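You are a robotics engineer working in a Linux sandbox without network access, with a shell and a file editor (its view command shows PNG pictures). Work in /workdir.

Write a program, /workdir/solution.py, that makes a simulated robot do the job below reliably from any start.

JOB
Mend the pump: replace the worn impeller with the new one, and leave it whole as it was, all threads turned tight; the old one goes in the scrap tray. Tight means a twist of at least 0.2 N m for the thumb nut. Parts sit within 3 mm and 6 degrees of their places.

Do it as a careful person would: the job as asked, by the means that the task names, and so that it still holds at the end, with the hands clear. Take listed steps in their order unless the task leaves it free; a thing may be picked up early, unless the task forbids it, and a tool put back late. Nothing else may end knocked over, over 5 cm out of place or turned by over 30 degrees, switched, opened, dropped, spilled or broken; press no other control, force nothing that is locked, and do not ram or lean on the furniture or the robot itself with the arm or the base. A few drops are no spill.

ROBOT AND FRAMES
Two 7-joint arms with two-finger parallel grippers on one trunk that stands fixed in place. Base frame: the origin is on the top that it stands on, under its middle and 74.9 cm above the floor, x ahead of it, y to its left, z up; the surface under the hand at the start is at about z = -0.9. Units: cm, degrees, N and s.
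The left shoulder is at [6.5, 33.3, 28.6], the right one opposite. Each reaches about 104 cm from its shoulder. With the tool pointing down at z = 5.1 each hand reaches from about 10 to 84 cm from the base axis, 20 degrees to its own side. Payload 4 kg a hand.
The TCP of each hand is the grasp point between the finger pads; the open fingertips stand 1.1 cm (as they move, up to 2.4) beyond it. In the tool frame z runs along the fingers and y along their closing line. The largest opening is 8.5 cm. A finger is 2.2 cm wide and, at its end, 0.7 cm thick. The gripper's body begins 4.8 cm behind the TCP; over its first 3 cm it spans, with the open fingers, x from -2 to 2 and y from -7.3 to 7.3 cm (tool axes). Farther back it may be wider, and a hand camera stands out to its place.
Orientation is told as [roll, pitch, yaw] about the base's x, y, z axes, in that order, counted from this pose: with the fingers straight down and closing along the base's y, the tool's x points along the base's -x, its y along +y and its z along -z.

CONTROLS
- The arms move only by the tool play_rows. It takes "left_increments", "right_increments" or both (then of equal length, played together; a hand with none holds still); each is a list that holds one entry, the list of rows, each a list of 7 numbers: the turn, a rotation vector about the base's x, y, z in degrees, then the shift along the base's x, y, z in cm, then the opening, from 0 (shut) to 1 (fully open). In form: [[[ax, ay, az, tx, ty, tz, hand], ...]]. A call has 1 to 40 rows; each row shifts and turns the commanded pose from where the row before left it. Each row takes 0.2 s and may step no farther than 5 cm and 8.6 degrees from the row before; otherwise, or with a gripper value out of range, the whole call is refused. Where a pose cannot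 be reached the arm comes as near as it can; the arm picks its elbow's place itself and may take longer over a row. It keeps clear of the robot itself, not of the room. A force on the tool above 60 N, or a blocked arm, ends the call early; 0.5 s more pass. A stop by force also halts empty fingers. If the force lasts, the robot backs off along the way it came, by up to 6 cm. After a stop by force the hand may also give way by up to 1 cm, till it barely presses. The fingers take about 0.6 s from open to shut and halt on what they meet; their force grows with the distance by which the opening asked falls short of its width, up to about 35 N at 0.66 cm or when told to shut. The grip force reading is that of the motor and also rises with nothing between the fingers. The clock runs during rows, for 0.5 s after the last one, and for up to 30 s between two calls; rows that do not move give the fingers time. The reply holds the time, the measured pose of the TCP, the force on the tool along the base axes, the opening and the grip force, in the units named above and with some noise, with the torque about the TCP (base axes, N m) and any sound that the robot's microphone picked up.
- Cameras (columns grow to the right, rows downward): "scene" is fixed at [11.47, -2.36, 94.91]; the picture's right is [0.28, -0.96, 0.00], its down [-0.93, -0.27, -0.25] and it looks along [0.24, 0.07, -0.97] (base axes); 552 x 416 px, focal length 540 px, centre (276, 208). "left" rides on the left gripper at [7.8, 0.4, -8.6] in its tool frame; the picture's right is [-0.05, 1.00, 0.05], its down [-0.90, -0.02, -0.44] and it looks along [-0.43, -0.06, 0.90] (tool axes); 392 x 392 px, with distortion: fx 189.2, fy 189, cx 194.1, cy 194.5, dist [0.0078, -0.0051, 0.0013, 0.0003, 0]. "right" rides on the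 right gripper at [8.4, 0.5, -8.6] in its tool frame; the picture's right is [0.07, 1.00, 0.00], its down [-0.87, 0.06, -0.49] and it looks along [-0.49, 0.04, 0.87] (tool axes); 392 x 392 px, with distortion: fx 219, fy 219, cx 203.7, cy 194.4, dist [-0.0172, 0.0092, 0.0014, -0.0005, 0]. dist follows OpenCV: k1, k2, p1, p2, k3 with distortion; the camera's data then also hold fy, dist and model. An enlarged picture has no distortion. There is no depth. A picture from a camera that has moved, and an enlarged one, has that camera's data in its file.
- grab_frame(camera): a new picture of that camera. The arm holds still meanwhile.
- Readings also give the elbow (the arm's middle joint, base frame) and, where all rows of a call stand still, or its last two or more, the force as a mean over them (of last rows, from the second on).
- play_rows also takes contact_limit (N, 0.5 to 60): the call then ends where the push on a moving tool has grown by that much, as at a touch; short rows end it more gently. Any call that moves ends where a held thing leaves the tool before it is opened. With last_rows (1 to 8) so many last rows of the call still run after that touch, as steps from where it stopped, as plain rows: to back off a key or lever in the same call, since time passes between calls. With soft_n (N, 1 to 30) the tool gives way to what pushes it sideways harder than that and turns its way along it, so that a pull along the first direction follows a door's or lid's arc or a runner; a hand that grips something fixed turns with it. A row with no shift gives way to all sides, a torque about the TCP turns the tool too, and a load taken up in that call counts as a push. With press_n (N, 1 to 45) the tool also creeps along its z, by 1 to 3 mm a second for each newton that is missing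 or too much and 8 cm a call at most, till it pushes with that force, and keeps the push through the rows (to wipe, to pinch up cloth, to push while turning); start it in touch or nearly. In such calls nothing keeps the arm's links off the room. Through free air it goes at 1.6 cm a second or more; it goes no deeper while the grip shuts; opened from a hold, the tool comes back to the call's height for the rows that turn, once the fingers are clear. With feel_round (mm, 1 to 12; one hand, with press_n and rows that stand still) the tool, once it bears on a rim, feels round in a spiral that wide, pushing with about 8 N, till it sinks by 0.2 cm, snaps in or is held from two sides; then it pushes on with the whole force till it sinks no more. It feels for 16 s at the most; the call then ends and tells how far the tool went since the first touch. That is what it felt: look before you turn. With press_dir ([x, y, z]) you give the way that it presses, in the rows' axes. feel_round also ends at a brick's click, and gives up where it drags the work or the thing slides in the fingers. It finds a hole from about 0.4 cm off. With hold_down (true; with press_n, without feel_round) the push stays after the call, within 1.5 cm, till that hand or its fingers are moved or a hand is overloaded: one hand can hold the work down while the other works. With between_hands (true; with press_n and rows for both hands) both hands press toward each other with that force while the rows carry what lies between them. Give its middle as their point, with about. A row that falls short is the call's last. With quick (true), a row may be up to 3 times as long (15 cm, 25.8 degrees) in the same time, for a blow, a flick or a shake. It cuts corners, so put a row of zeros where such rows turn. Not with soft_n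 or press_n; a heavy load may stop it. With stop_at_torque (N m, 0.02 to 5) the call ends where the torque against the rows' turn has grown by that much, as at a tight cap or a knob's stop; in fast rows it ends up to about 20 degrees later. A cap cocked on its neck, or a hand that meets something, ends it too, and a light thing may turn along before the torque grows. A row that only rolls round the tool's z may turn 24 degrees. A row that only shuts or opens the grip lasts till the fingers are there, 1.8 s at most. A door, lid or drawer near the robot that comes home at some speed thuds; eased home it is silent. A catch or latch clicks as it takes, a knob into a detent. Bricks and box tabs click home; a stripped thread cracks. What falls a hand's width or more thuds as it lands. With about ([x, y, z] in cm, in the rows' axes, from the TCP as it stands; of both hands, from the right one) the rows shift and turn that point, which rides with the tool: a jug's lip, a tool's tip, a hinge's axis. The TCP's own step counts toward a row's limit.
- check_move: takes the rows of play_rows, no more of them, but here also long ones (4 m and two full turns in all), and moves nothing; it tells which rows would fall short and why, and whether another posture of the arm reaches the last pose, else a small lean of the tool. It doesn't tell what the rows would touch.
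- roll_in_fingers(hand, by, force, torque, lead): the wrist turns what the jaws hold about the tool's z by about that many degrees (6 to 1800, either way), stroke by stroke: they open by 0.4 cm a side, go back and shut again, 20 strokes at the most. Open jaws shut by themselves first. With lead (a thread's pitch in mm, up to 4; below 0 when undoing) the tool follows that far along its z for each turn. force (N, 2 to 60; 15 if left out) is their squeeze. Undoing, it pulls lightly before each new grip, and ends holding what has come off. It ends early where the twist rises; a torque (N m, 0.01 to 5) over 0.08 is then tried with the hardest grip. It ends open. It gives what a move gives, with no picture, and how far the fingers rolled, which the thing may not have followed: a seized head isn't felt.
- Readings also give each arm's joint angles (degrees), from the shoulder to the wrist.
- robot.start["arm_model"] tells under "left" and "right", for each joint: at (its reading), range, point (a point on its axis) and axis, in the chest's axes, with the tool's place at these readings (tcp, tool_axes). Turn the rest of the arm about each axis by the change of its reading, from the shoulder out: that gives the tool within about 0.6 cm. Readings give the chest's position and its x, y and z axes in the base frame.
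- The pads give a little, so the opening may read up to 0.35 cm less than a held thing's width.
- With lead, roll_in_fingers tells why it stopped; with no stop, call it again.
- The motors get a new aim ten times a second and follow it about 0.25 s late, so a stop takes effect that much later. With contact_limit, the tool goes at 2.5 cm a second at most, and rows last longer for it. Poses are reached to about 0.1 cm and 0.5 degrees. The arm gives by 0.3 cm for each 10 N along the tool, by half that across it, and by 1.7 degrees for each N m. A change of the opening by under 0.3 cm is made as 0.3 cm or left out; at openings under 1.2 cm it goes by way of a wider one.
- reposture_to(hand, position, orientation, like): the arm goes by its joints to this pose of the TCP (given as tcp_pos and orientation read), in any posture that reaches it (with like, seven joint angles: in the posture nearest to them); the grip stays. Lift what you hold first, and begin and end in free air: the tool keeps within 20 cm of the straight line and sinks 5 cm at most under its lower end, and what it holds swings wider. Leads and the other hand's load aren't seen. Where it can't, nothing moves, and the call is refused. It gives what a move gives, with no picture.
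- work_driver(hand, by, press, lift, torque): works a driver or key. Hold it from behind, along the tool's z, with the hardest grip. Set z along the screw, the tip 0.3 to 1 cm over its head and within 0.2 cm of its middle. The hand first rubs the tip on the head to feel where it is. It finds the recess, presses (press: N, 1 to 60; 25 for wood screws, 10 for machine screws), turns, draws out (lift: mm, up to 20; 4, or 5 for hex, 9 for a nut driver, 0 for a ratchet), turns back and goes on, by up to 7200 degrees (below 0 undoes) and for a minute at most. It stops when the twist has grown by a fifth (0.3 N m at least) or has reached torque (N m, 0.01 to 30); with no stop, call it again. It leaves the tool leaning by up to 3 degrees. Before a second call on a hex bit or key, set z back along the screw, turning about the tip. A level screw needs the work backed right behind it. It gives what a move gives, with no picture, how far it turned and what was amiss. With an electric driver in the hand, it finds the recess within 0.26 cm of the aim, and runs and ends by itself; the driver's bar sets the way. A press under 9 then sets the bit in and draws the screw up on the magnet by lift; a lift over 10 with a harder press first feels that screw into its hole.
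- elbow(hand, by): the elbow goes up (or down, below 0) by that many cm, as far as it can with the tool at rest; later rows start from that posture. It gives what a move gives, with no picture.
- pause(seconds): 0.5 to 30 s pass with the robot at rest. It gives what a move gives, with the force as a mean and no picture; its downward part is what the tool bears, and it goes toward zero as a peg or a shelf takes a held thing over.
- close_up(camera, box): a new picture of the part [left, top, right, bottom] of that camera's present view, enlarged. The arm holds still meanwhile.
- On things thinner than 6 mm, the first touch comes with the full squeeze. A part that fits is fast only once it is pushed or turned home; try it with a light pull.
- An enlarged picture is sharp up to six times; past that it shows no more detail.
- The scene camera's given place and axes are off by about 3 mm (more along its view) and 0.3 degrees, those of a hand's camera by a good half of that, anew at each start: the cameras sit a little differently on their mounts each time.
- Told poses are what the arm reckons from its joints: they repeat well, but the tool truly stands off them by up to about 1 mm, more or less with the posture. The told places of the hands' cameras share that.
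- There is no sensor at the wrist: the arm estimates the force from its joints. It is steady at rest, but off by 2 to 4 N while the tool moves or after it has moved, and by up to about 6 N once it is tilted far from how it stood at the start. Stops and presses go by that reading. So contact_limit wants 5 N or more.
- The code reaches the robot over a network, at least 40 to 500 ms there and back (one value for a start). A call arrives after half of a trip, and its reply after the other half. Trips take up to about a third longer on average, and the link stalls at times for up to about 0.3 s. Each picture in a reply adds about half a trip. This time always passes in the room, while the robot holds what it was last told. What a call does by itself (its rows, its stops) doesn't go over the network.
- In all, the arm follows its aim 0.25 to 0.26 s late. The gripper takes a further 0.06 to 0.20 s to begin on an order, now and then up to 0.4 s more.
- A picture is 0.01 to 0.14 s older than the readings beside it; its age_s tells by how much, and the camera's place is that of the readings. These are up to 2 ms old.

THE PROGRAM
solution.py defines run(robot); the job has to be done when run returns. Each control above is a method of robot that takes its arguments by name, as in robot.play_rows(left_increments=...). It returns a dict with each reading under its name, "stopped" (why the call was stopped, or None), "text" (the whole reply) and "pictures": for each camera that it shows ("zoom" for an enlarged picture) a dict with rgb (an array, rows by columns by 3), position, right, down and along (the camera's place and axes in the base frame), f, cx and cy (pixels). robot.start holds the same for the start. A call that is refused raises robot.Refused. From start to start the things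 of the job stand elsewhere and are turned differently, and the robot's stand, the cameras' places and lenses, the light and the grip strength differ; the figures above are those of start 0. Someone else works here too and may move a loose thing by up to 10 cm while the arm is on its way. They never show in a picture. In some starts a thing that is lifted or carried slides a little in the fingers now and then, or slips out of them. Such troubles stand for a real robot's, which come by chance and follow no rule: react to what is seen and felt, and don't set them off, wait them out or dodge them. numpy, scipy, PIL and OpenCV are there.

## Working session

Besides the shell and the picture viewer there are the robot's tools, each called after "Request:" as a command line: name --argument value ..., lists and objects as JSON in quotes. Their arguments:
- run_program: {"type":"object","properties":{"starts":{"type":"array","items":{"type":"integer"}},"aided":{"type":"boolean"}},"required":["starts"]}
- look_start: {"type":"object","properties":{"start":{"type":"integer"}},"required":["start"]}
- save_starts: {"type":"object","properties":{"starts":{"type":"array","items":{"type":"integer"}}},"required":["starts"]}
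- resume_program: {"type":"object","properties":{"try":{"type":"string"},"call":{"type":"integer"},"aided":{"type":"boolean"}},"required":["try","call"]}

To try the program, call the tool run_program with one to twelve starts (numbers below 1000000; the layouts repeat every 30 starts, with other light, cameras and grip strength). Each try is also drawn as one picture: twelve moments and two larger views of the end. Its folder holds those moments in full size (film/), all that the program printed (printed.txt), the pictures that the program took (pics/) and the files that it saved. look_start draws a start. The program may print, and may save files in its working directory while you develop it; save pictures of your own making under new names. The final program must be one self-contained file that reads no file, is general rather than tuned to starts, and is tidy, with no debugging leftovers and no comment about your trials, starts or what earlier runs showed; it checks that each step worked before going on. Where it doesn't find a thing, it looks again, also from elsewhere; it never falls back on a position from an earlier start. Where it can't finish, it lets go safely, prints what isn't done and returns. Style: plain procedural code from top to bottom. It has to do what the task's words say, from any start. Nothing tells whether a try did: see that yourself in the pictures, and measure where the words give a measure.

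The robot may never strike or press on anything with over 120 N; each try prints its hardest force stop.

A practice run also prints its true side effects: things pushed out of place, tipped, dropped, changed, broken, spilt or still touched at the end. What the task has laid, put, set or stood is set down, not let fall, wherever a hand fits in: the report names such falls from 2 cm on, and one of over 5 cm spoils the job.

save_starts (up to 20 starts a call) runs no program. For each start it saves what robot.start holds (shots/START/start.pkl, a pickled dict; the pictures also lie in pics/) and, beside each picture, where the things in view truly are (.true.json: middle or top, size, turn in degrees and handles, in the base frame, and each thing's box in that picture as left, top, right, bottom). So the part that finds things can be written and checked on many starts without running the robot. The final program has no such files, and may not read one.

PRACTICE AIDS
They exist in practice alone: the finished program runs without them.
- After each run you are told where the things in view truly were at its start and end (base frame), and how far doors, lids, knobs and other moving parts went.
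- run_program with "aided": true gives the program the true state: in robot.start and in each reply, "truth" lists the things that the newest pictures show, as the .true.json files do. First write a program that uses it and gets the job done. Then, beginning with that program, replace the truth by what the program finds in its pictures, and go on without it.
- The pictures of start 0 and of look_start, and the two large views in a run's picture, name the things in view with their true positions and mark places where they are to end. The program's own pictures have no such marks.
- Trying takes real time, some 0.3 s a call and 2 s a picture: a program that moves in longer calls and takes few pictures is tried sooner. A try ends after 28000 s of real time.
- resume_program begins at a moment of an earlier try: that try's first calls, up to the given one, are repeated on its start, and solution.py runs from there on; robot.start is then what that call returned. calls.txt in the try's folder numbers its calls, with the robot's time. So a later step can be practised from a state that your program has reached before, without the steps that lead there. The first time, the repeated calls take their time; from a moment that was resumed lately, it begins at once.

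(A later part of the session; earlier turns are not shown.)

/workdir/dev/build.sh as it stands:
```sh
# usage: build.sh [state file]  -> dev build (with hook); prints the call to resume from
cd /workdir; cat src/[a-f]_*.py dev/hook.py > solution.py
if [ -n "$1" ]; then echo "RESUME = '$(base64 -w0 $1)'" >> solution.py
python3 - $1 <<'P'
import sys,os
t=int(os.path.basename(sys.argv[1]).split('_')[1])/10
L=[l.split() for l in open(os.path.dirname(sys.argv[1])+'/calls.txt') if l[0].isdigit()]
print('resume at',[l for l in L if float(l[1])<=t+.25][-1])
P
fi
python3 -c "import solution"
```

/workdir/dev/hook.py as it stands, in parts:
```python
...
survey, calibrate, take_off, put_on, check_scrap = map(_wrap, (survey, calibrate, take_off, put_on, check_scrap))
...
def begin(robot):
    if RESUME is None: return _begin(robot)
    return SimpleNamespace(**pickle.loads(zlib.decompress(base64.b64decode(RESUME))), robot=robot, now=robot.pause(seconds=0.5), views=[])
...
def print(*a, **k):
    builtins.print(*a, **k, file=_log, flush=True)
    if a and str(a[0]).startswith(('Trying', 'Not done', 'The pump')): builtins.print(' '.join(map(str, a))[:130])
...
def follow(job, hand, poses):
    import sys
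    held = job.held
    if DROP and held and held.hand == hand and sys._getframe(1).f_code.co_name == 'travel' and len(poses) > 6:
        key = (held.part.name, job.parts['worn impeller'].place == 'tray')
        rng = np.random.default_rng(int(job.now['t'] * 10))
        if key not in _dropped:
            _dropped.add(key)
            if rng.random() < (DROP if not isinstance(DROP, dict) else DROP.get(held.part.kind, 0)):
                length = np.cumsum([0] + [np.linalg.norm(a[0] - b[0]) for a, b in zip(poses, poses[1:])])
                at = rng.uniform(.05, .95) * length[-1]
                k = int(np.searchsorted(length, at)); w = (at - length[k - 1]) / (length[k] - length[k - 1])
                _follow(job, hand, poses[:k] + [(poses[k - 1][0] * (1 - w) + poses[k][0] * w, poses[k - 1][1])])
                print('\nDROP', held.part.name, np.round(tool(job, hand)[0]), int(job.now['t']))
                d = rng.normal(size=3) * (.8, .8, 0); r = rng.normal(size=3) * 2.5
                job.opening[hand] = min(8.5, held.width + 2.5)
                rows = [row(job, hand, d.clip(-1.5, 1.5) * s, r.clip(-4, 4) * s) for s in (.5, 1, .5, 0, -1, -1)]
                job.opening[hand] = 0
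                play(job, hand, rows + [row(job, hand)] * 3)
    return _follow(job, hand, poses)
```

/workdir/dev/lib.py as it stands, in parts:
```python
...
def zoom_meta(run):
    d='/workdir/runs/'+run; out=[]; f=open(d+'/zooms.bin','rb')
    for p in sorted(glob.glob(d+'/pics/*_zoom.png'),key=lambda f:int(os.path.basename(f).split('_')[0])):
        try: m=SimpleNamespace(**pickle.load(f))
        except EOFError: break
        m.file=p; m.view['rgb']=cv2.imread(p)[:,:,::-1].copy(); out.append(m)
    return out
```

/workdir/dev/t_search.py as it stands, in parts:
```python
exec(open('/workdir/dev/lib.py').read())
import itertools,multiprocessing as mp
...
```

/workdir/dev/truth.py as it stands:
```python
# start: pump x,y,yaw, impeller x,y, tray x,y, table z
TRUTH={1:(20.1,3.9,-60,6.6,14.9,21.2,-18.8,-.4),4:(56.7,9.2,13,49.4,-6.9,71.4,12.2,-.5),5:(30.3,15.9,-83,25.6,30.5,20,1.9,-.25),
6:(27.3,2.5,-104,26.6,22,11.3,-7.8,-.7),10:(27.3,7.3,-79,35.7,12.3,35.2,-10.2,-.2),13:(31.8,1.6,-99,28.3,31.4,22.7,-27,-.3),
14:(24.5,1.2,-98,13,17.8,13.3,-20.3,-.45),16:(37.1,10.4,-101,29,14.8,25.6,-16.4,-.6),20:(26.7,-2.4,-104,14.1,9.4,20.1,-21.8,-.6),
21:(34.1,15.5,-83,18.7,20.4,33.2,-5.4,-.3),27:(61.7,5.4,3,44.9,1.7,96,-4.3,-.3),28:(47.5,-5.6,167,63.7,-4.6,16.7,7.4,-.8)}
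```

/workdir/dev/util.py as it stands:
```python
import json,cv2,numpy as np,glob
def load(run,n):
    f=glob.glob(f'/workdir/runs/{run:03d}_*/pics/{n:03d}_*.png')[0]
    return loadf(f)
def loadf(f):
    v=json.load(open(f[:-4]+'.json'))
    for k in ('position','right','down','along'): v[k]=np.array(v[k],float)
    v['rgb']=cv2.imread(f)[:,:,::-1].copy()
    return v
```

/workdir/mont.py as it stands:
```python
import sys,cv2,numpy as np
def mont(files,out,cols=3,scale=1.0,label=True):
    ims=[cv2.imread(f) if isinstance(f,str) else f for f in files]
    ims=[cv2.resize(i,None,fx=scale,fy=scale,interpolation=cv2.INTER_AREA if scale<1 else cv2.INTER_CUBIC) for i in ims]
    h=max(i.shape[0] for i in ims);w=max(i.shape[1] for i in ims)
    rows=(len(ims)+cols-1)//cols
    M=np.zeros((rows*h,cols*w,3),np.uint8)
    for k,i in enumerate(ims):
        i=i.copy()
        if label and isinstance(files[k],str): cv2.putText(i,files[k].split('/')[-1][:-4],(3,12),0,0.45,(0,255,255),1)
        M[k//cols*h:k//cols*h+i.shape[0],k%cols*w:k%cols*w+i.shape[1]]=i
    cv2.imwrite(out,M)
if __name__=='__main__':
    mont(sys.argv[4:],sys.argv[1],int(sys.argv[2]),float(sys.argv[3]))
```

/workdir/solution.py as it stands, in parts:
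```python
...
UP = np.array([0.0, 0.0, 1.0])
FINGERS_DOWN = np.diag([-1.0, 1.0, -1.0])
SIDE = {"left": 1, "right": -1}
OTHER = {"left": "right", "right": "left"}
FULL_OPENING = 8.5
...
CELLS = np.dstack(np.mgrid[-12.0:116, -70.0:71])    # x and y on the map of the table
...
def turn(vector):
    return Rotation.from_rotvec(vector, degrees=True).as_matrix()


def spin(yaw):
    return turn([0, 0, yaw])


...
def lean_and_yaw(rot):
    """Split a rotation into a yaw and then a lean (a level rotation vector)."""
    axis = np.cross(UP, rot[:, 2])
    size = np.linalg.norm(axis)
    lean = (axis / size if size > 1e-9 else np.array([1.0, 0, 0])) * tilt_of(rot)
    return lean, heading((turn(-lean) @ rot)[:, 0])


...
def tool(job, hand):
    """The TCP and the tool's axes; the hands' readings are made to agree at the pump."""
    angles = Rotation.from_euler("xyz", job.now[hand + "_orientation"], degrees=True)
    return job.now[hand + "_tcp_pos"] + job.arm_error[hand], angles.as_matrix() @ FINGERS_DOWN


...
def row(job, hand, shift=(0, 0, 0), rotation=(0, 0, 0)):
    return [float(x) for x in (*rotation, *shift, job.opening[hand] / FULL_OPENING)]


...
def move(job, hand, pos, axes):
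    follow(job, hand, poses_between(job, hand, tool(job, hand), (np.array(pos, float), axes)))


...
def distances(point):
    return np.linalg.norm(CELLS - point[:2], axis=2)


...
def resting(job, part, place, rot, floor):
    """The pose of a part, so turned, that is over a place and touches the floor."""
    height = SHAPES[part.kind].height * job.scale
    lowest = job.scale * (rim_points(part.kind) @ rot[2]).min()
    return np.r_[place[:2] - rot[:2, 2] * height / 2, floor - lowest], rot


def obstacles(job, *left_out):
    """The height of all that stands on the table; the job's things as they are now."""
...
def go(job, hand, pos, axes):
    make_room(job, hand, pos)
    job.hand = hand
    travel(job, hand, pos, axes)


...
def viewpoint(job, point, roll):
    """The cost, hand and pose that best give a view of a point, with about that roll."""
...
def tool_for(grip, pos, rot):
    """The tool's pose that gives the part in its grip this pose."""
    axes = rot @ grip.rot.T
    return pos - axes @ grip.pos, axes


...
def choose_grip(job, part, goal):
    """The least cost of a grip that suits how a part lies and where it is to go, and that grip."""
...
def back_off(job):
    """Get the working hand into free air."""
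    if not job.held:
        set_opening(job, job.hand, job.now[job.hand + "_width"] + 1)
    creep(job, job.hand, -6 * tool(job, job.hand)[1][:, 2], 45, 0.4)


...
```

Request:
run_program --starts '[91,92,93,94,95,96,97,98,111,117,118,119]'

```text
start 91: the program ran to its end; ended at 1148 s after 528 calls; force stops 0; side effects: wr pump nut0 was dropped, not set down; picture: runs/030_start91/film.png
truly, at the start (base frame, cm): impeller middle [6.6, 14.9, 0.7], turned 154.0 degrees; inlet ring middle [20.1, 3.9, 8.5], turned -60.0 degrees; pump cover middle [20.1, 3.9, 11.2], turned -60.0 degrees; thumb nut middle [16.9, 9.4, 9.6], turned -147.0 degrees; thumb nut middle [23.4, -1.7, 9.7], turned 120.0 degrees; scrap top [21.2, -18.8, 0.0], turned -47.0 degrees; hair mousse can middle [33.7, 42.4, 9.0], turned 18.0 degrees; leaflet middle [45.5, 9.9, 12.0], turned -73.0 degrees; scrap tray middle [21.2, -18.8, 1.0], turned -47.0 degrees
truly, at the end (base frame, cm): impeller middle [6.6, 14.9, 0.7], turned 154.0 degrees; inlet ring middle [20.1, 3.9, 8.5], turned -60.0 degrees; pump cover middle [20.1, 3.8, 11.2], turned -60.0 degrees; thumb nut middle [18.5, 8.6, 1.3], turned -58.0 degrees; thumb nut middle [33.1, -11.3, 0.3], turned -57.0 degrees; scrap top [21.2, -18.8, 0.0], turned -47.0 degrees; hair mousse can middle [33.7, 42.4, 9.0], turned 18.0 degrees
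Trying to take off the first nut: the part slipped out of the fingers.
Trying to take off the second nut: the part slipped out of the fingers.
Trying to take off the second nut: the fingers met something on their way to the second nut.
Trying to take off the second nut: the right arm fell short.
Trying to take off the second nut: the right arm fell short.
Trying to take off the second nut: the left arm fell short.
Trying to take off the second nut: the right arm fell short.
Not done: take off the second nut; take off the cover; take off the ring; take off the cap; take off the worn impeller; fit the ne

start 92: the program ran to its end; ended at 2096 s after 1042 calls; force stops 0; side effects: none; picture: runs/030_start92/film.png
truly, at the start (base frame, cm): impeller middle [15.5, 16.2, 0.5], turned 72.0 degrees; inlet ring middle [34.9, 6.2, 8.4], turned -93.0 degrees; pump cover middle [34.9, 6.3, 11.2], turned -93.0 degrees; thumb nut middle [35.3, 12.7, 9.5], turned -93.0 degrees; thumb nut middle [34.5, -0.2, 9.7], turned -150.0 degrees; scrap top [33.4, -12.2, -0.2], turned -79.0 degrees; leaflet middle [58.4, 4.2, 11.7], turned -108.0 degrees; scrap tray middle [33.4, -12.2, 0.8], turned -79.0 degrees
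truly, at the end (base frame, cm): impeller middle [34.9, 6.3, 7.4], turned 26.0 degrees; inlet ring middle [34.8, 6.2, 8.4], turned -47.0 degrees; pump cover middle [34.8, 6.2, 11.2], turned -93.0 degrees; thumb nut middle [35.3, 12.7, 9.5], turned -62.0 degrees; thumb nut middle [34.5, -0.2, 9.5], turned -32.0 degrees; worn impeller middle [33.4, -12.1, 0.9], turned 30.0 degrees; scrap top [33.4, -12.2, -0.2], turned -79.0 degrees; scrap tray middle [33.4, -12.2, 0.8], turned -79.0 degrees; leaflet middle [58.4, 4.2, 11.7], turned -108.0 degrees
Trying to take off the second nut: the part slipped out of the fingers.
Trying to take off the ring: the part slipped out of the fingers.
Trying to take off the cap: the part slipped out of the fingers.
Trying to take off the worn impeller: the part slipped out of the fingers.
Trying to fit the cap: the part slipped out of the fingers.
Trying to fit the cover: the cover isn't where it was.
Trying to fit the second nut: the fingers met something on their way to the second nut.
Trying to fit the second nut: the second nut doesn't go in.
Trying to fit the first nut: the part slipped out of the fingers.
The pump is mended.

start 93: the program ran to its end; ended at 2604 s after 1024 calls; force stops 0; side effects: wr scrap tipped; picture: runs/030_start93/film.png
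truly, at the start (base frame, cm): impeller middle [42.4, 23.5, 0.3], turned 102.0 degrees; inlet ring middle [34.5, 12.5, 8.6], turned -88.0 degrees; pump cover middle [34.5, 12.5, 11.5], turned -88.0 degrees; thumb nut middle [34.3, 19.4, 9.8], turned -88.0 degrees; thumb nut middle [34.7, 5.6, 9.8], turned -88.0 degrees; scrap top [37.0, -7.4, -0.5], turned -179.0 degrees; scrap tray middle [37.0, -7.4, 0.6], turned -179.0 degrees; leaflet middle [67.2, 11.3, 11.8], turned -82.0 degrees; laundry detergent middle [68.2, 54.1, 13.4], turned 13.0 degrees
truly, at the end (base frame, cm): impeller middle [42.4, 23.5, 0.3], turned 102.0 degrees; inlet ring middle [22.0, -6.0, 0.1], turned -25.0 degrees; pump cover middle [36.1, 47.1, 2.1], turned -60.0 degrees; retaining cap middle [45.9, -19.3, -0.1], turned 137.0 degrees; thumb nut middle [40.1, 33.0, -0.1], turned 61.0 degrees; thumb nut middle [21.9, 2.9, -0.1], turned 124.0 degrees; scrap top [52.2, -10.8, 1.7], turned 175.0 degrees
Trying to take off the first nut: the part slipped out of the fingers.
Trying to take off the first nut: the left arm was stopped on its way: stopped in row 19 (left hand): the arm was blocked (forearm
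Trying to take off the ring: the part slipped out of the fingers.
Trying to take off the cap: the part slipped out of the fingers.
Trying to take off the worn impeller: the part slipped out of the fingers.
Trying to take off the worn impeller: the worn impeller didn't come to rest on the table.
Trying to take off the worn impeller: the part slipped out of the fingers.
Trying to take off the worn impeller: the left arm fell short.
Trying to take off the worn impeller: the right arm fell short.
Trying to take off the worn impeller: the right arm fell short.
Not done: take off the worn impeller; fit the new impeller; fit the cap; fit the ring; fit the cover; fit the second nut; fit the

start 94: the program ran to its end; ended at 1641 s after 757 calls; force stops 0; side effects: none; picture: runs/030_start94/film.png
truly, at the start (base frame, cm): impeller middle [49.4, -6.9, 0.7], turned 96.0 degrees; inlet ring middle [56.7, 9.2, 9.2], turned 13.0 degrees; pump cover middle [56.7, 9.2, 12.1], turned 13.0 degrees; thumb nut middle [50.0, 7.7, 10.4], turned 13.0 degrees; thumb nut middle [63.5, 10.7, 10.5], turned -179.0 degrees; scrap top [71.4, 12.2, -0.1], turned 0.0 degrees; leaflet middle [41.6, 30.6, 12.3], turned 33.0 degrees
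truly, at the end (base frame, cm): impeller middle [49.0, -8.7, 0.7], turned 107.0 degrees; inlet ring middle [56.9, -15.5, 0.6], turned 148.0 degrees; pump cover middle [23.0, -0.1, 2.6], turned 0.0 degrees; retaining cap middle [50.0, 5.5, 0.6], turned 168.0 degrees; thumb nut middle [38.5, -4.0, 0.3], turned 89.0 degrees; thumb nut middle [61.3, 29.8, 0.3], turned -177.0 degrees; worn impeller middle [56.7, 9.2, 8.1], turned 13.0 degrees; scrap top [71.4, 12.2, -0.1], turned 0.0 degrees; scrap tray middle [71.4, 12.2, 0.9], turned 0.0 degrees
Trying to take off the first nut: the part slipped out of the fingers.
Trying to take off the second nut: the part slipped out of the fingers.
Trying to take off the cover: the part slipped out of the fingers.
Trying to take off the ring: the part slipped out of the fingers.
Trying to take off the cap: the part slipped out of the fingers.
Trying to take off the cap: the left arm fell short.
Trying to take off the cap: the left arm fell short.
Trying to take off the cap: the left arm fell short.
Trying to take off the cap: the left arm fell short.
Trying to take off the cap: the left arm fell short.
Not done: take off the cap; take off the worn impeller; fit the new impeller; fit the cap; fit the ring; fit the cover; fit the se
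Trying to get the hands clear: the left arm fell short.

start 95: the program ran to its end; ended at 2068 s after 977 calls; force stops 0; side effects: none; picture: runs/030_start95/film.png
truly, at the start (base frame, cm): impeller middle [25.6, 30.4, 0.9], turned 173.0 degrees; inlet ring middle [30.3, 15.9, 8.6], turned -83.0 degrees; pump cover middle [30.3, 15.9, 11.3], turned -83.0 degrees; thumb nut middle [29.6, 22.3, 9.8], turned 46.0 degrees; thumb nut middle [31.1, 9.5, 9.7], turned -83.0 degrees; scrap top [20.0, 1.9, 0.1], turned 37.0 degrees; heel balm tube middle [42.0, 28.9, 6.7], turned 39.0 degrees; leaflet middle [62.3, 14.0, 13.4], turned -94.0 degrees; scrap tray middle [20.0, 1.9, 1.1], turned 37.0 degrees
truly, at the end (base frame, cm): impeller middle [29.0, 14.4, 9.1], turned -73.0 degrees; inlet ring middle [30.1, 55.9, 0.7], turned -92.0 degrees; pump cover middle [43.1, 45.0, 2.6], turned -60.0 degrees; retaining cap middle [41.5, 2.0, 0.5], turned 63.0 degrees; thumb nut middle [33.5, -12.3, 0.5], turned -171.0 degrees; thumb nut middle [37.0, -3.8, 0.5], turned 62.0 degrees; worn impeller middle [20.2, 1.7, 1.2], turned -150.0 degrees; scrap top [19.4, 0.9, 0.1], turned 38.0 degrees; scrap tray middle [19.4, 0.9, 1.1], turned 38.0 degrees; heel balm tube middle [42.1, 28.9, 6.7], turned 40.0 degrees; leaflet middle [62.3, 14.0, 13.4], turned -94.0 degrees
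Trying to take off the first nut: the part slipped out of the fingers.
Trying to take off the first nut: the fingers met something on their way to the first nut.
Trying to take off the first nut: the fingers met something on their way to the first nut.
Trying to take off the first nut: the fingers met something on their way to the first nut.
Trying to take off the second nut: the part slipped out of the fingers.
Trying to take off the cover: the part slipped out of the fingers.
Trying to take off the ring: the part slipped out of the fingers.
Trying to take off the cap: the part slipped out of the fingers.
Trying to take off the cap: the right arm fell short.
Trying to take off the worn impeller: the part slipped out of the fingers.
Trying to fit the new impeller: the part slipped out of the fingers.
Trying to fit the new impeller: the right arm fell short.
Trying to fit the new impeller: the fingers met something on their way to the new impeller.
Trying to fit the new impeller: the right arm fell short.
Trying to fit the new impeller: the right arm fell short.
Trying to fit the new impeller: the right arm fell short.
Not done: fit the new impeller; fit the cap; fit the ring; fit the cover; fit the second nut; fit the first nut; see the worn impe

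start 96: the program ran to its end; ended at 575 s after 284 calls; force stops 0; side effects: none; picture: runs/030_start96/film.png
truly, at the start (base frame, cm): impeller middle [26.6, 22.0, 0.4], turned 100.0 degrees; inlet ring middle [27.3, 2.5, 8.3], turned -104.0 degrees; pump cover middle [27.3, 2.5, 11.1], turned -104.0 degrees; thumb nut middle [28.8, 8.8, 9.5], turned 64.0 degrees; thumb nut middle [25.8, -3.8, 9.5], turned -124.0 degrees; scrap top [11.3, -7.8, -0.3], turned -121.0 degrees; leaflet middle [57.3, -5.1, 11.5], turned -92.0 degrees; travel wash tube middle [38.8, -18.0, 6.3], turned -167.0 degrees; bathroom spray middle [53.6, -41.5, 12.8], turned 139.0 degrees
truly, at the end (base frame, cm): 
Trying to take off the first nut: the part slipped out of the fingers.
Trying to take off the second nut: the part slipped out of the fingers.
Trying to take off the second nut: the left arm fell short.
Trying to take off the second nut: the left arm fell short.
Trying to take off the second nut: the left arm fell short.
Trying to take off the second nut: the left arm fell short.
Trying to take off the second nut: the left arm fell short.
Not done: take off the second nut; take off the cover; take off the ring; take off the cap; take off the worn impeller; fit the ne

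start 97: the program ran to its end; ended at 1845 s after 761 calls; force stops 0; side effects: none; picture: runs/030_start97/film.png
truly, at the start (base frame, cm): impeller middle [37.2, 15.5, 0.9], turned -141.0 degrees; inlet ring middle [29.0, 5.4, 9.4], turned -100.0 degrees; pump cover middle [29.0, 5.4, 12.3], turned -100.0 degrees; thumb nut middle [30.2, 12.2, 10.6], turned -151.0 degrees; thumb nut middle [27.8, -1.5, 10.7], turned 114.0 degrees; scrap top [35.4, -14.0, 0.1], turned -165.0 degrees; scrap tray middle [35.4, -14.0, 1.1], turned -165.0 degrees; leaflet middle [60.4, 1.7, 13.2], turned -99.0 degrees
truly, at the end (base frame, cm): impeller middle [29.0, 5.3, 8.3], turned -159.0 degrees; inlet ring middle [29.0, 5.3, 9.4], turned -43.0 degrees; pump cover middle [29.0, 5.4, 12.3], turned -99.0 degrees; thumb nut middle [44.1, -13.3, 0.5], turned 79.0 degrees; thumb nut middle [39.1, -26.7, 0.5], turned 153.0 degrees; worn impeller middle [35.7, -14.3, 1.3], turned -121.0 degrees; scrap top [35.5, -14.2, 0.1], turned -166.0 degrees; scrap tray middle [35.5, -14.2, 1.1], turned -166.0 degrees; travel wash tube middle [45.1, -41.3, 6.7], turned 6.0 degrees; leaflet middle [60.4, 1.7, 13.2], turned -99.0 degrees
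Trying to take off the cover: the part slipped out of the fingers.
Trying to take off the ring: the ring isn't where it was.
Trying to take off the cap: the part slipped out of the fingers.
Trying to take off the worn impeller: the part slipped out of the fingers.
Trying to fit the new impeller: the part slipped out of the fingers.
Trying to fit the ring: the part slipped out of the fingers.
Trying to fit the cover: the part slipped out of the fingers.
Trying to fit the second nut: the part slipped out of the fingers.
Trying to fit the second nut: the fingers didn't get the second nut.
Trying to fit the second nut: the fingers didn't get the second nut.
Trying to fit the second nut: the fingers didn't get the second nut.
Trying to fit the second nut: the fingers met something on their way to the second nut.
Trying to fit the second nut: the second nut isn't where it was.
Not done: fit the second nut; fit the first nut; see the worn impeller in the tray.

start 98: the program ran to its end; ended at 2416 s after 1087 calls; force stops 0; side effects: wr impeller worn was dropped, not set down; picture: runs/030_start98/film.png
truly, at the start (base frame, cm): impeller middle [25.9, 13.3, 1.0], turned -100.0 degrees; inlet ring middle [30.5, -1.9, 9.2], turned -99.0 degrees; pump cover middle [30.5, -1.9, 12.1], turned -99.0 degrees; thumb nut middle [31.6, 4.8, 10.5], turned 127.0 degrees; thumb nut middle [29.4, -8.6, 10.5], turned 33.0 degrees; scrap top [34.3, -19.6, 0.2], turned -88.0 degrees; bathroom spray middle [40.4, 25.8, 13.2], turned -97.0 degrees; leaflet middle [58.2, -15.3, 13.0], turned -107.0 degrees; scrap tray middle [34.3, -19.6, 1.4], turned -88.0 degrees; laundry detergent middle [74.0, 27.0, 14.1], turned 4.0 degrees
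truly, at the end (base frame, cm): impeller middle [30.5, -1.9, 8.2], turned -159.0 degrees; inlet ring middle [30.5, -1.9, 9.2], turned -105.0 degrees; pump cover middle [30.5, -2.0, 12.1], turned -99.0 degrees; thumb nut middle [31.6, 4.8, 10.3], turned 78.0 degrees; thumb nut middle [29.4, -8.6, 10.3], turned 75.0 degrees; worn impeller middle [33.8, -17.5, 1.4], turned 61.0 degrees; scrap top [34.3, -19.6, 0.2], turned -89.0 degrees; scrap tray middle [34.3, -19.6, 1.4], turned -89.0 degrees; leaflet middle [58.2, -15.3, 13.0], turned -107.0 degrees; bathroom spray middle [40.4, 25.8, 13.2], turned -97.0 degrees
Trying to take off the first nut: the part slipped out of the fingers.
Trying to take off the second nut: the part slipped out of the fingers.
Trying to take off the cover: the part slipped out of the fingers.
Trying to take off the cap: the part slipped out of the fingers.
Trying to take off the worn impeller: the part slipped out of the fingers.
Trying to take off the worn impeller: the left arm fell short.
Trying to fit the cap: the part slipped out of the fingers.
Trying to fit the ring: the part slipped out of the fingers.
Trying to fit the cover: the part slipped out of the fingers.
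Trying to fit the first nut: the part slipped out of the fingers.
The pump is mended.

start 111: the program ran to its end; ended at 1372 s after 522 calls; force stops 0; side effects: wr impeller worn was dropped, not set down; picture: runs/030_start111/film.png
truly, at the start (base frame, cm): impeller middle [18.7, 20.4, 1.0], turned -73.0 degrees; inlet ring middle [34.1, 15.5, 9.8], turned -83.0 degrees; pump cover middle [34.1, 15.5, 12.9], turned -83.0 degrees; thumb nut middle [33.2, 22.7, 11.2], turned -37.0 degrees; thumb nut middle [34.9, 8.3, 11.1], turned 3.0 degrees; scrap top [33.2, -5.4, 0.1], turned -117.0 degrees; leaflet middle [54.6, 14.5, 13.1], turned -79.0 degrees; scrap tray middle [33.2, -5.4, 1.2], turned -117.0 degrees
truly, at the end (base frame, cm): impeller middle [18.7, 20.4, 1.0], turned -73.0 degrees; inlet ring middle [36.0, 46.0, 0.9], turned -60.0 degrees; pump cover middle [36.0, 46.0, 4.0], turned -60.0 degrees; retaining cap middle [19.0, 7.0, 0.6], turned -90.0 degrees; thumb nut middle [37.0, -20.8, 0.6], turned 145.0 degrees; thumb nut middle [21.8, 0.1, 0.6], turned -89.0 degrees; worn impeller middle [30.1, 3.8, 1.3], turned 2.0 degrees; scrap top [33.2, -5.5, 0.1], turned -117.0 degrees; scrap tray middle [33.2, -5.5, 1.2], turned -117.0 degrees; leaflet middle [54.6, 14.5, 13.1], turned -79.0 degrees
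Trying to take off the worn impeller: the part slipped out of the fingers.
Trying to take off the worn impeller: the worn impeller isn't where it was.
Trying to take off the worn impeller: the worn impeller isn't where it was.
Trying to take off the worn impeller: the worn impeller isn't where it was.
Trying to take off the worn impeller: the worn impeller isn't where it was.
Trying to take off the worn impeller: the worn impeller isn't where it was.
Not done: take off the worn impeller; fit the new impeller; fit the cap; fit the ring; fit the cover; fit the second nut; fit the

start 117: the program ran to its end; ended at 1438 s after 648 calls; force stops 0; side effects: none; picture: runs/030_start117/film.png
truly, at the start (base frame, cm): impeller middle [44.9, 1.7, 0.9], turned 150.0 degrees; pump cover middle [61.7, 5.4, 12.0], turned 3.0 degrees; thumb nut middle [54.9, 5.0, 10.2], turned 3.0 degrees; thumb nut middle [68.5, 5.8, 10.3], turned -27.0 degrees; scrap top [96.0, -4.3, 0.1], turned 4.0 degrees; leaflet middle [58.9, 30.6, 12.4], turned 7.0 degrees
truly, at the end (base frame, cm): impeller middle [44.9, 1.7, 0.9], turned 150.0 degrees; inlet ring middle [25.1, -3.1, 0.7], turned 0.0 degrees; pump cover middle [30.0, 11.0, 2.7], turned 0.0 degrees; retaining cap middle [59.9, 4.1, 8.2], turned -111.0 degrees; thumb nut middle [47.8, 13.0, 0.5], turned -8.0 degrees; thumb nut middle [36.2, -3.0, 0.5], turned -51.0 degrees; worn impeller middle [61.7, 5.4, 8.0], turned 3.0 degrees; scrap top [96.0, -4.3, 0.1], turned 4.0 degrees; leaflet middle [58.9, 30.6, 12.4], turned 7.0 degrees; bathroom spray middle [91.9, 17.5, 13.2], turned -48.0 degrees
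Trying to take off the second nut: the part slipped out of the fingers.
Trying to take off the cap: the part slipped out of the fingers.
Trying to take off the cap: the fingers met something on their way to the cap.
Trying to take off the cap: the cap isn't where it was.
Trying to take off the cap: the cap isn't where it was.
Trying to take off the cap: the fingers met something on their way to the cap.
Trying to take off the cap: the fingers met something on their way to the cap.
Not done: take off the cap; take off the worn impeller; fit the new impeller; fit the cap; fit the ring; fit the cover; fit the se

start 118: the program ran to its end; ended at 2865 s after 1352 calls; force stops 0; side effects: none; picture: runs/030_start118/film.png
truly, at the start (base frame, cm): impeller middle [63.7, -4.6, 0.3], turned 98.0 degrees; inlet ring middle [47.5, -5.6, 8.1], turned 167.0 degrees; pump cover middle [47.5, -5.6, 10.9], turned 167.0 degrees; thumb nut middle [53.7, -7.0, 9.2], turned 167.0 degrees; thumb nut middle [41.2, -4.2, 9.3], turned 119.0 degrees; scrap top [16.7, 7.4, -0.4], turned 138.0 degrees; leaflet middle [42.2, -30.7, 13.3], turned -175.0 degrees
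truly, at the end (base frame, cm): impeller middle [47.4, -5.6, 7.2], turned 107.0 degrees; inlet ring middle [47.5, -5.7, 8.1], turned 167.0 degrees; pump cover middle [47.5, -5.6, 10.9], turned -13.0 degrees; thumb nut middle [53.7, -7.0, 9.2], turned 43.0 degrees; thumb nut middle [41.2, -4.2, 9.2], turned 3.0 degrees; worn impeller middle [16.5, 7.0, 0.8], turned 0.0 degrees; scrap top [16.7, 7.4, -0.4], turned 138.0 degrees; scrap tray middle [16.7, 7.4, 0.8], turned 138.0 degrees; leaflet middle [42.2, -30.7, 13.3], turned -175.0 degrees
Trying to take off the first nut: the part slipped out of the fingers.
Trying to take off the second nut: the part slipped out of the fingers.
Trying to take off the cap: the part slipped out of the fingers.
Trying to take off the worn impeller: the part slipped out of the fingers.
Trying to take off the worn impeller: the worn impeller didn't come to rest on the table.
Trying to take off the worn impeller: the right arm fell short.
Trying to fit the new impeller: the part slipped out of the fingers.
Trying to fit the ring: the part slipped out of the fingers.
Trying to fit the cover: the part slipped out of the fingers.
Trying to fit the cover: the left arm fell short.
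Trying to fit the cover: the left arm fell short.
Trying to fit the cover: the left arm fell short.
Trying to fit the second nut: the part slipped out of the fingers.
Trying to fit the first nut: the part slipped out of the fingers.
The pump is mended.

start 119: the program ran to its end; ended at 571 s after 253 calls; force stops 0; side effects: none; picture: runs/030_start119/film.png
truly, at the start (base frame, cm): impeller middle [20.7, 3.7, 0.6], turned -62.0 degrees; inlet ring middle [32.7, -3.1, 8.4], turned -100.0 degrees; pump cover middle [32.7, -3.1, 11.2], turned -100.0 degrees; thumb nut middle [33.9, 3.3, 9.7], turned 157.0 degrees; thumb nut middle [31.6, -9.4, 9.6], turned 106.0 degrees; scrap top [27.6, -21.2, -0.2], turned -100.0 degrees; linen spray can middle [41.5, -42.2, 9.2], turned -81.0 degrees; leaflet middle [50.8, -13.0, 11.9], turned -101.0 degrees; small spray bottle middle [47.1, 25.1, 10.7], turned 77.0 degrees; scrap tray middle [27.6, -21.2, 0.9], turned -100.0 degrees
truly, at the end (base frame, cm): impeller middle [20.6, 3.7, 0.6], turned -62.0 degrees; inlet ring middle [32.7, -3.1, 8.4], turned -100.0 degrees; pump cover middle [32.8, -3.1, 11.2], turned -100.0 degrees; thumb nut middle [33.9, 3.3, 9.7], turned 157.0 degrees; thumb nut middle [19.3, 7.7, 0.2], turned -138.0 degrees; scrap top [27.6, -21.2, -0.2], turned -100.0 degrees; small spray bottle middle [47.1, 25.1, 10.7], turned 77.0 degrees; scrap tray middle [27.6, -21.2, 0.9], turned -100.0 degrees; leaflet middle [50.8, -13.0, 11.9], turned -101.0 degrees
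Trying to take off the first nut: the part slipped out of the fingers.
Trying to take off the first nut: the fingers didn't get the first nut.
Trying to take off the first nut: the part slipped out of the fingers.
Trying to take off the first nut: the right arm fell short.
Trying to take off the first nut: the right arm fell short.
Trying to take off the first nut: the right arm fell short.
Not done: take off the first nut; take off the second nut; take off the cover; take off the ring; take off the cap; take off the w
Trying to get the hands clear: the right arm fell short.
```

```bash
cd /workdir; cat > dev/tail.py <<'E'
import sys,re
run=sys.argv[1]
for k in sys.argv[3:]:
    s=open(f'/workdir/runs/{run}_start{k}/log.txt').read()
    i=[m.start() for m in re.finditer('DROP',s)] or [0]
    s=s[i[-1]:]
    s=re.sub(r'\ntile \d+ \([^)]*\) \S+ (0|0\.[0-4]\d); ','',s)
    s=re.sub(r'Trying to [^:]*: ','!! ',s); s=re.sub(r'\n+','\n',s); s=re.sub(r'(\d\.\d)\d(?=[ )])',r'\1',s)
    print('==',k,s[:int(sys.argv[2])])
E
python3 dev/tail.py 030 1100 91 93 94 95 96 97 111 117 119
```

```text
== 91 DROP second nut [20.  9. 19.] 487
!! the part slipped out of the fingers.
tile 0 (18.2 8.5 1.3) 80.9 0.76; near (18.4 8.6 1.3) 90.9 0.77; found astray (19.1 9.0 1.3); 
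second nut > table right (51.9) 65.0 t 613; look astray (-0.0 -0.0) 0.61; !! the fingers met something on their way to the second nut.
!! the right arm fell short.
tile 0 (18.4 8.6 1.3) 94.4 0.77; near (18.4 8.6 1.2) 90.8 0.75; 
tile 1 (27.9 -4.5 10.1) 171.4 0.53; !! the right arm fell short.
tile 0 (18.5 8.3 0.4) 101.1 0.73; near (17.9 8.1 1.0) 100.1 0.56; !! the left arm fell short.
!! the right arm fell short.
Not done: take off the second nut; take off the cover; take off the ring; take off the cap; take off the worn impeller; fit the new impeller; fit the cap; fit the ring; fit the cover; fit the second nut; fit the first nut; see the worn impeller in the tray.

== 93 DROP worn impeller [37. -3. 15.] 1070
!! the part slipped out of the fingers.
tile 0 (38.4 -5.7 0.9) 136.3 1.10; near (38.3 -5.7 0.9) 135.7 1.05; found astray (39.2 -5.8 1.7); 
worn impeller > table right (38.3) 95.0 t 1103; look astray (0.1 -0.0) 0.43; learn (-0.1 -0.1 0.0) 0.9 0.42; hold (-0.0 -0.1 0.0) 0.3 | (0.1 -0.1 -0.1) 1.2 0.4 SLID; rests 3.15; !! the worn impeller didn't come to rest on the table.
!! the part slipped out of the fingers.
tile 17 (7.9 -23.6 0.4) 145.1 0.56; near (7.7 -25.4 0.5) 140.9 0.14; 
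tile 43 (7.5 25.5 0.2) 134.6 0.55; near (7.6 25.7 0.7) 125.9 0.36; !! the left arm fell short.
!! the right arm fell short.
!! the right arm fell short.
Not done: take off the worn impeller; fit the new impeller; fit the cap; fit the ring; fit the cover; fit the second nut; fit the first nut; see the worn impeller in the tray.

== 94 DROP cap [46.  6. 16.] 933
!! the part slipped out of the fingers.
tile 0 (49.9 5.3 0.5) 97.7 0.84; near (49.8 5.5 0.5) 17.0 0.28; 
tile 1 (55.2 14.3 8.5) 86.3 0.67; near (55.4 14.2 8.2) 97.5 0.37; 
tile 1 (54.5 16.2 13.3) 93.6 0.66; near (55.2 16.6 11.7) 76.9 0.35; 
tile 2 (28.0 12.1 0.6) 77.3 0.61; near (28.1 12.0 0.1) 100.1 0.30; 
tile 4 (51.5 25.1 0.4) 85.0 0.61; near (52.0 25.4 0.5) 82.3 0.42; 
tile 4 (49.0 11.2 -0.7) 88.0 0.59; near (48.9 11.6 -0.4) 99.8 0.36; 
tile 4 (53.3 15.0 -0.4) 86.8 0.56; near (53.3 14.8 0.7) 75.7 0.42; 
tile 7 (31.7 12.2 -0.3) 79.8 0.68; near (31.6 12.3 0.6) 80.3 0; 
tile 8 (53.6 0.9 0.0) 84.8 0.55; near (53.5 2.0 0.6) 75.6 0; 
tile 13 (47.3 22.2 0.0) 74.2 0.74; near (46.5 21.9 -0.5) 100.2 0.51; 
tile 13 (51.4 24.9 0.0) 74.4 0.69; 
tile 13 (46.5 32.7 0.0) 93.3 0.53; near (46.6 33.9 0.0) 88.9 0; 
tile 16 (28.2 -1.7 0.5) 87.2 0.58; near (27.3 -2.9 -0.0) 86.7 0; 
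tile 16 (17.7 -1.7 0.5) 87.5 0.57; near (17.6 -1.8 -0.0) 98.1 0.33; 
tile 17 (24.7 16.9 0.3) 87.0 0.71; near (24.2 17.9 0.6) 88.3 0.38; 
tile 17 (23.6 18.3 0.2) 99.0 0.69; near (24.2 18.1 0.4) 90.
== 95 DROP new impeller [29. 20. 16.] 1551
!! the part slipped out of the fingers.
tile 0 (29.5 15.0 8.1) 147.4 0.72; near (29.6 15.4 8.2) 167.9 0.58; 
tile 0 (29.5 15.0 8.1) 147.4 0.72; !! the right arm fell short.
tile 0 (29.5 15.4 8.2) 140.9 0.69; near (29.0 14.4 8.9) 59.7 0.83; 
tile 0 (29.5 15.1 8.0) 178.8 0.67; found astray (29.5 15.3 8.4); 
new impeller > table left (27.5) 20.0 t 1803; look astray (0.0 0.1) 0.63; !! the fingers met something on their way to the new impeller.
tile 0 (29.3 15.2 8.1) 145.4 0.69; near (29.4 15.2 8.2) 144.6 0.65; 
tile 0 (29.3 15.2 8.1) 145.3 0.69; 
tile 0 (29.3 15.2 8.1) 145.4 0.69; found astray (29.1 14.6 9.2); 
new impeller > table right (29.9) 128.0 t 2039; !! the right arm fell short.
new impeller > table right (29.6) 128.0 t 2056; !! the right arm fell short.
new impeller > table right (29.6) 128.0 t 2062; !! the right arm fell short.
Not done: fit the new impeller; fit the cap; fit the ring; fit the cover; fit the second nut; fit the first nut; see the worn impeller in the tray.

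== 96 DROP second nut [ 43. -32.  30.] 425
!! the part slipped out of the fingers.
tile 9 (16.2 -31.9 -0.0) 176.9 1.04; near (16.2 -31.9 -0.0) 179.0 0.97; found astray (16.2 -31.9 0.7); 
second nut > table left (23.8) 128.0 t 528; !! the left arm fell short.
second nut > table left (23.6) 128.0 t 546; !! the left arm fell short.
second nut > table left (23.6) 128.0 t 555; !! the left arm fell short.
second nut > table left (23.6) 128.0 t 561; !! the left arm fell short.
second nut > table left (23.6) 128.0 t 567; !! the left arm fell short.
Not done: take off the second nut; take off the cover; take off the ring; take off the cap; take off the worn impeller; fit the new impeller; fit the cap; fit the ring; fit the cover; fit the second nut; fit the first nut; see the worn impeller in the tray.

== 97 DROP second nut [39.  5. 24.] 1507
!! the part slipped out of the fingers.
tile 3 (45.0 -14.2 0.7) 41.4 1.29; near (44.9 -14.2 1.3) 42.7 1.10; found astray (44.4 -14.5 0.7); 
second nut > table left (27.1) 52.0 t 1577; look astray (-0.7 0.4) 0.64; !! the fingers didn't get the second nut.
tile 0 (45.1 -14.9 1.0) 43.4 1.36; near (45.2 -14.9 1.4) 43.8 1.07; found astray (44.6 -14.8 0.8); 
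second nut > table left (31.0) 52.0 t 1638; look astray (-0.5 -0.3) 0.56; !! the fingers didn't get the second nut.
tile 0 (45.2 -14.7 1.1) 43.5 1.43; near (45.3 -14.7 1.3) 43.7 1.07; 
tile 0 (38.1 -8.2 0.7) 82.8 0.52; found astray (44.8 -14.6 0.7); 
second nut > table left (23.2) 52.0 t 1703; look astray (-0.5 -0.2) 0.56; !! the fingers didn't get the second nut.
tile 0 (44.3 -13.4 1.1) 8.2 1.20; near (44.3 -13.3 1.0) 9.5 0.93; 
tile 0 (38.1 -7.8 1.2) 94.4 0.53; found astray (44.4 -13.2 0.2); 
second nut > table left (28.5) 0.0 t 1767; look astray (-0.4 -0.0) 0.37; !! the fingers met something on their way to the second nut.
tile 0 (44.2 -13.3 0.8) 11.3 1.18; near (44.3 -13.3 1.2) 9.7 0.93; 
tile 0 (
== 111 DROP worn impeller [35.  5. 18.] 600
!! the part slipped out of the fingers.
tile 0 (30.1 3.7 1.2) 136.8 0.71; near (30.2 3.7 1.2) 135.2 0.75; 
tile 2 (30.2 3.7 1.1) 137.0 0.97; found astray (29.5 4.2 2.1); 
worn impeller > table left (26.5) 110.0 t 750; look astray (0.0 0.0) 0.34; !! the worn impeller isn't where it was.
tile 0 (30.2 3.7 1.2) 136.7 0.90; near (30.2 3.7 1.2) 135.3 0.77; found astray (29.5 4.2 2.1); 
worn impeller > table left (26.5) 110.0 t 884; look astray (0.0 0.0) 0.34; !! the worn impeller isn't where it was.
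tile 0 (30.1 3.7 1.1) 136.9 0.72; near (30.2 3.7 1.2) 135.3 0.73; 
tile 0 (30.1 3.7 1.2) 136.8 0.72; found astray (29.5 4.2 2.1); 
worn impeller > table left (26.5) 110.0 t 1074; look astray (0.0 0.0) 0.31; !! the worn impeller isn't where it was.
tile 0 (30.1 3.7 1.2) 136.8 0.84; near (30.2 3.7 1.1) 135.3 0.77; found astray (29.5 4.2 2.1); 
worn impeller > table left (26.6) 110.0 t 1218; look astray (-0.0 0.0) 0.32; !! the worn impeller isn't where it was.
tile 0 (30.2 3.7 1.2) 136.7 0.90; near (30.2 3.7 1.1) 135.4 0.77; found astray (29.5 4.2 2.0); 
worn i
== 117 DROP cap [60.  4. 16.] 683
!! the part slipped out of the fingers.
tile 0 (59.9 4.1 8.2) 45.6 0.90; near (59.8 4.0 8.0) 45.2 0.84; 
tile 0 (59.9 4.1 8.2) 45.6 0.90; 
tile 1 (60.5 0.2 0.5) 89.0 0.71; near (60.7 -1.2 0.7) 88.6 0.42; 
tile 1 (56.6 3.8 1.2) 91.3 0.63; found astray (59.4 4.4 7.5); 
cap > table right (33.3) 65.0 t 747; look astray (-0.0 0.0) 0.56; !! the fingers met something on their way to the cap.
tile 0 (59.7 4.0 8.2) 48.9 1.19; near (59.9 4.1 8.0) 44.9 0.73; 
tile 1 (55.1 2.3 0.8) 82.7 0.60; near (55.0 0.8 0.0) 97.2 0; 
tile 1 (57.0 2.5 0.7) 87.5 0.57; near (58.7 1.9 0.1) 105.8 0.22; 
tile 2 (54.7 7.1 -0.5) 70.1 0.62; near (54.5 7.0 0.1) 17.8 0; 
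tile 3 (55.1 1.1 0.4) 84.8 0.59; near (54.9 1.2 -0.6) 76.9 0; 
tile 4 (59.2 11.7 -0.4) 73.3 0.63; near (58.2 11.8 0.7) 95.6 0.26; 
tile 5 (70.8 6.2 -0.4) 70.0 0.50; 
tile 5 (70.4 9.0 0.1) 87.5 0.50; 
tile 7 (47.9 19.1 -0.3) 90.8 0.67; near (48.9 19.3 0.7) 81.2 0.44; 
tile 7 (52.7 19.7 -0.3) 90.9 0.66; near (53.0 20.6 1.0) 83.7 0.48; 
tile 7 (41.4 18.3 -0.3) 91.1 0.65; near (41.2 18.2 0.7) 84.4 0.29; 
tile 9 (68.2 9.5 0.4) 85.
== 119 DROP first nut [24. 11.  7.] 371
!! the part slipped out of the fingers.
tile 0 (25.6 8.8 0.1) 178.1 1.17; near (25.7 8.8 0.1) 179.5 1.15; found astray (25.7 8.8 0.9); 
first nut > table left (23.3) 128.0 t 408; look astray (0.0 -0.0) 0.78; !! the fingers didn't get the first nut.
tile 0 (24.5 6.5 -0.0) 13.4 1.17; near (24.6 6.4 0.0) 179.0 1.07; found astray (24.6 6.4 0.8); 
first nut > table left (28.8) 142.0 t 474; look astray (0.0 -0.0) 0.60; learn (0.0 0.0 -0.0) 1.0 0.97; !! the part slipped out of the fingers.
tile 1 (19.3 7.8 -0.1) 11.1 1.18; near (19.3 7.6 0.0) 178.6 1.05; found astray (19.3 7.6 0.8); 
first nut > table right (30.6) 142.0 t 534; !! the right arm fell short.
first nut > table right (30.3) 142.0 t 552; !! the right arm fell short.
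first nut > table right (30.3) 142.0 t 562; !! the right arm fell short.
Not done: take off the first nut; take off the second nut; take off the cover; take off the ring; take off the cap; take off the worn impeller; fit the new impeller; fit the cap; fit the ring; fit the cover; fit the second nut; fit the first nut; see the worn impe
```

```bash
cd /workdir && cat > /tmp/a.py <<'E'
exec(open('/workdir/dev/lib.py').read())
ims=[]
def pick(k,t,who='',n=0):
    Z=[m for m in zoom_meta(f'030_start{k}') if m.t>=t and who in m.who]; m=Z[n]
    im=cv2.resize(m.view['rgb'][:,:,::-1],(330,330)); cv2.putText(im,f'{k} t{m.t:.0f} {m.who[:9]}',(3,14),0,.5,(0,255,255),1); ims.append(im)
pick(91,613,'look_at'); pick(93,1103,'look_at'); pick(93,1103,'held'); pick(93,1103,'held',1)
pick(94,933,'',0); pick(94,933,'',2); pick(94,933,'',3); pick(95,1803,'look_at')
pick(97,1577,'look_at'); pick(111,750,'look_at'); pick(117,747,'look_at'); pick(119,408,'look_at')
mont(ims,'/tmp/a.png',4,1)
E
python3 /tmp/a.py
```

```text
(no output)
```

View /tmp/a.png

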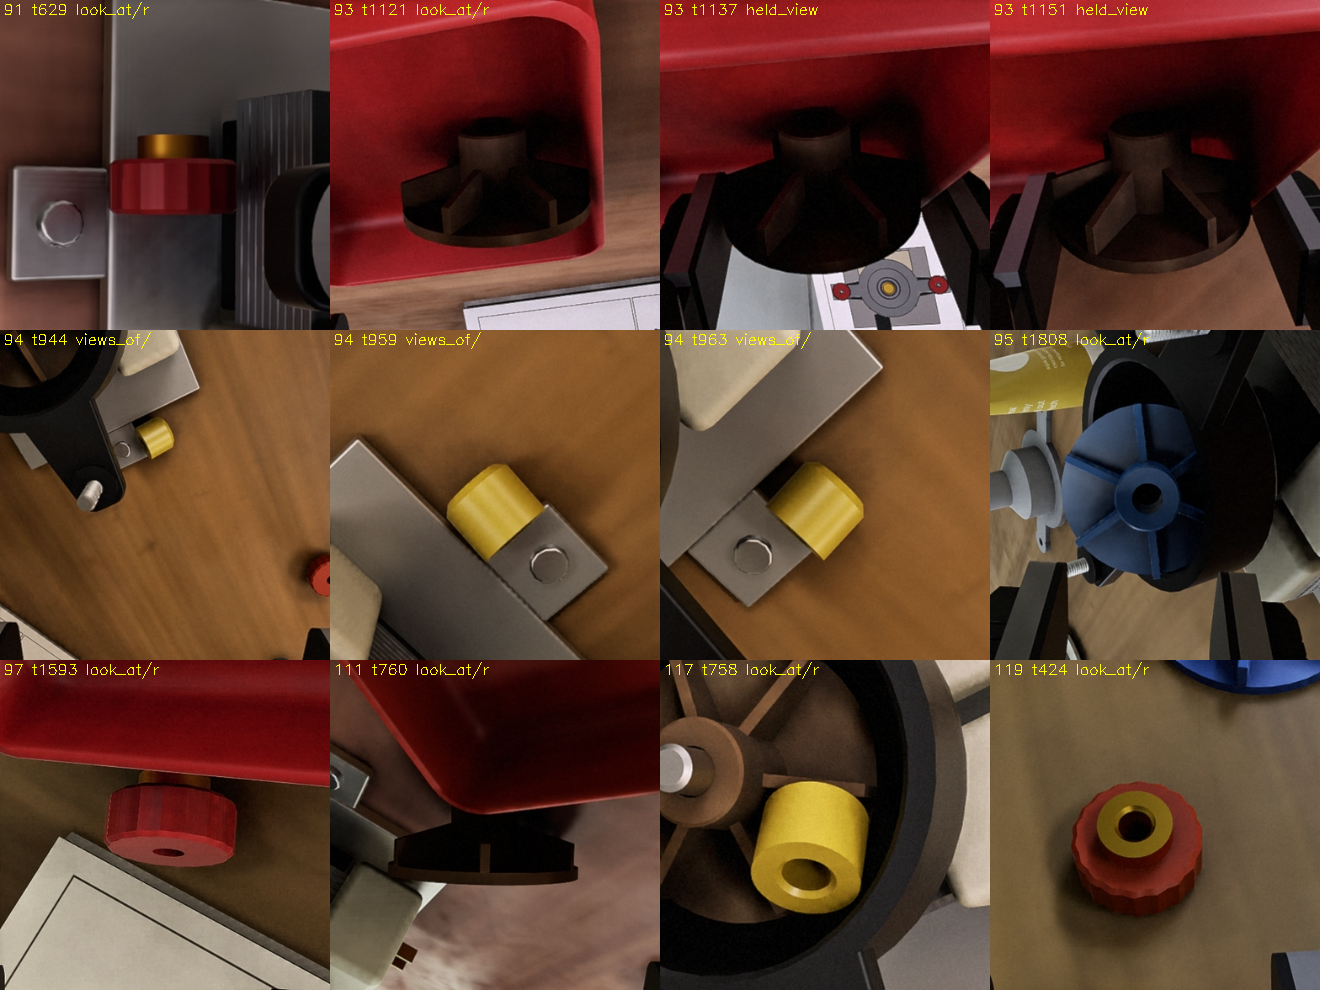

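```bash
cd /workdir
cat >> dev/hook.py <<'E'
_follow2 = follow
def follow(job, hand, poses):
    try: return _follow2(job, hand, poses)
    except RuntimeError as e:
        if 'short' in str(e) or 'stopped' in str(e):
            tcp, axes = tool(job, hand)
            k = int(np.argmin([np.linalg.norm(p - tcp) + 10 * np.linalg.norm(a - axes) for p, a in poses]))
            txt = ' '.join(l for l in job.now['text'].split('\n') if not l.startswith(('left_', 'right_', 't:', 'chest')))
            p, a = poses[min(k + 2, len(poses) - 1)]
            r = row(job, hand, p - tcp, Rotation.from_matrix(a @ axes.T).as_rotvec(degrees=True))
            try: why = job.robot.check_move(**{hand + '_increments': [[r]]})['text']
            except Exception as x: why = str(x)
            f = lambda p, a: f"{np.round(p)} lean{np.round(lean_and_yaw(a @ FINGERS_DOWN)[0][:2])} yaw{lean_and_yaw(a @ FINGERS_DOWN)[1]:.0f}"
            print(f"\nSHORT {hand} t{job.now['t']:.0f} {k}/{len(poses)} at {f(tcp, axes)} goal {f(*poses[-1])} q{np.round(job.now[hand + '_joint angles'])} other{np.round(tool(job, OTHER[hand])[0])} | {txt[:300]} | {why[:400]}".replace('. ', ' '))
        raise
E
sed -i "s/sys._getframe(1).f_code.co_name == 'travel'/sys._getframe(2).f_code.co_name == 'travel'/" dev/hook.py
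cat > dev/wander.py <<'E'
def run(robot):
    job = begin(robot)
    survey(job)
    job.measured = list(SIDE)
    rng = np.random.default_rng(int(job.pump[0] * 100))
    part = job.parts['first nut']
    def visit(job, at):
        if rng.random() < .4:
            for roll in (-50, 50) if rng.random() < .5 else (-90, 0, 90):
                cost, hand, pos, axes = viewpoint(job, at, roll)
                if cost < 14: job.opening[hand] = FULL_OPENING; go(job, hand, pos, axes)
            print('v', end=''); return
        part.pos, part.rot = resting(job, part, at, spin(rng.uniform(0, 360)) @ turn([rng.choice([90, 180]), 0, 0]), job.pump[2]); part.place = 'astray'
        cost, grip = choose_grip(job, part, 'table')
        if cost > 35: print('-', end=''); return
        tcp, axes = tool_for(grip, part.pos, part.rot)
        job.opening[grip.hand] = grip.gap
        go(job, grip.hand, tcp - 7 * axes[:, 2] + UP, axes)
        move(job, grip.hand, tcp + UP, axes); move(job, grip.hand, tcp - 7 * axes[:, 2] + UP, axes)
        print('g', end='')
    room = ndimage.distance_transform_edt(job.bare & (obstacles(job) < -1))
    cells = CELLS[(room > 4) & (distances(job.pump) < 38) & (job.inside > 6)]
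    for i in range(26):
        at = np.r_[cells[rng.integers(len(cells))], job.pump[2] + 1]
        try: visit(job, at)
        except (RuntimeError, job.robot.Refused) as e:
            print('X', end=''); back_off(job)
E
sh dev/build.sh; cat dev/wander.py >> solution.py; python3 -c "
import solution,pickle
s=pickle.load(open('shots/0/start.pkl','rb')); print(s['arm_model']['left']['range'])"
```

```text
[[-175.0, 175.0], [-126.0, 126.0], [-175.0, 175.0], [2.0, 145.0], [-175.0, 175.0], [-117.0, 117.0], [-175.0, 175.0]]
```

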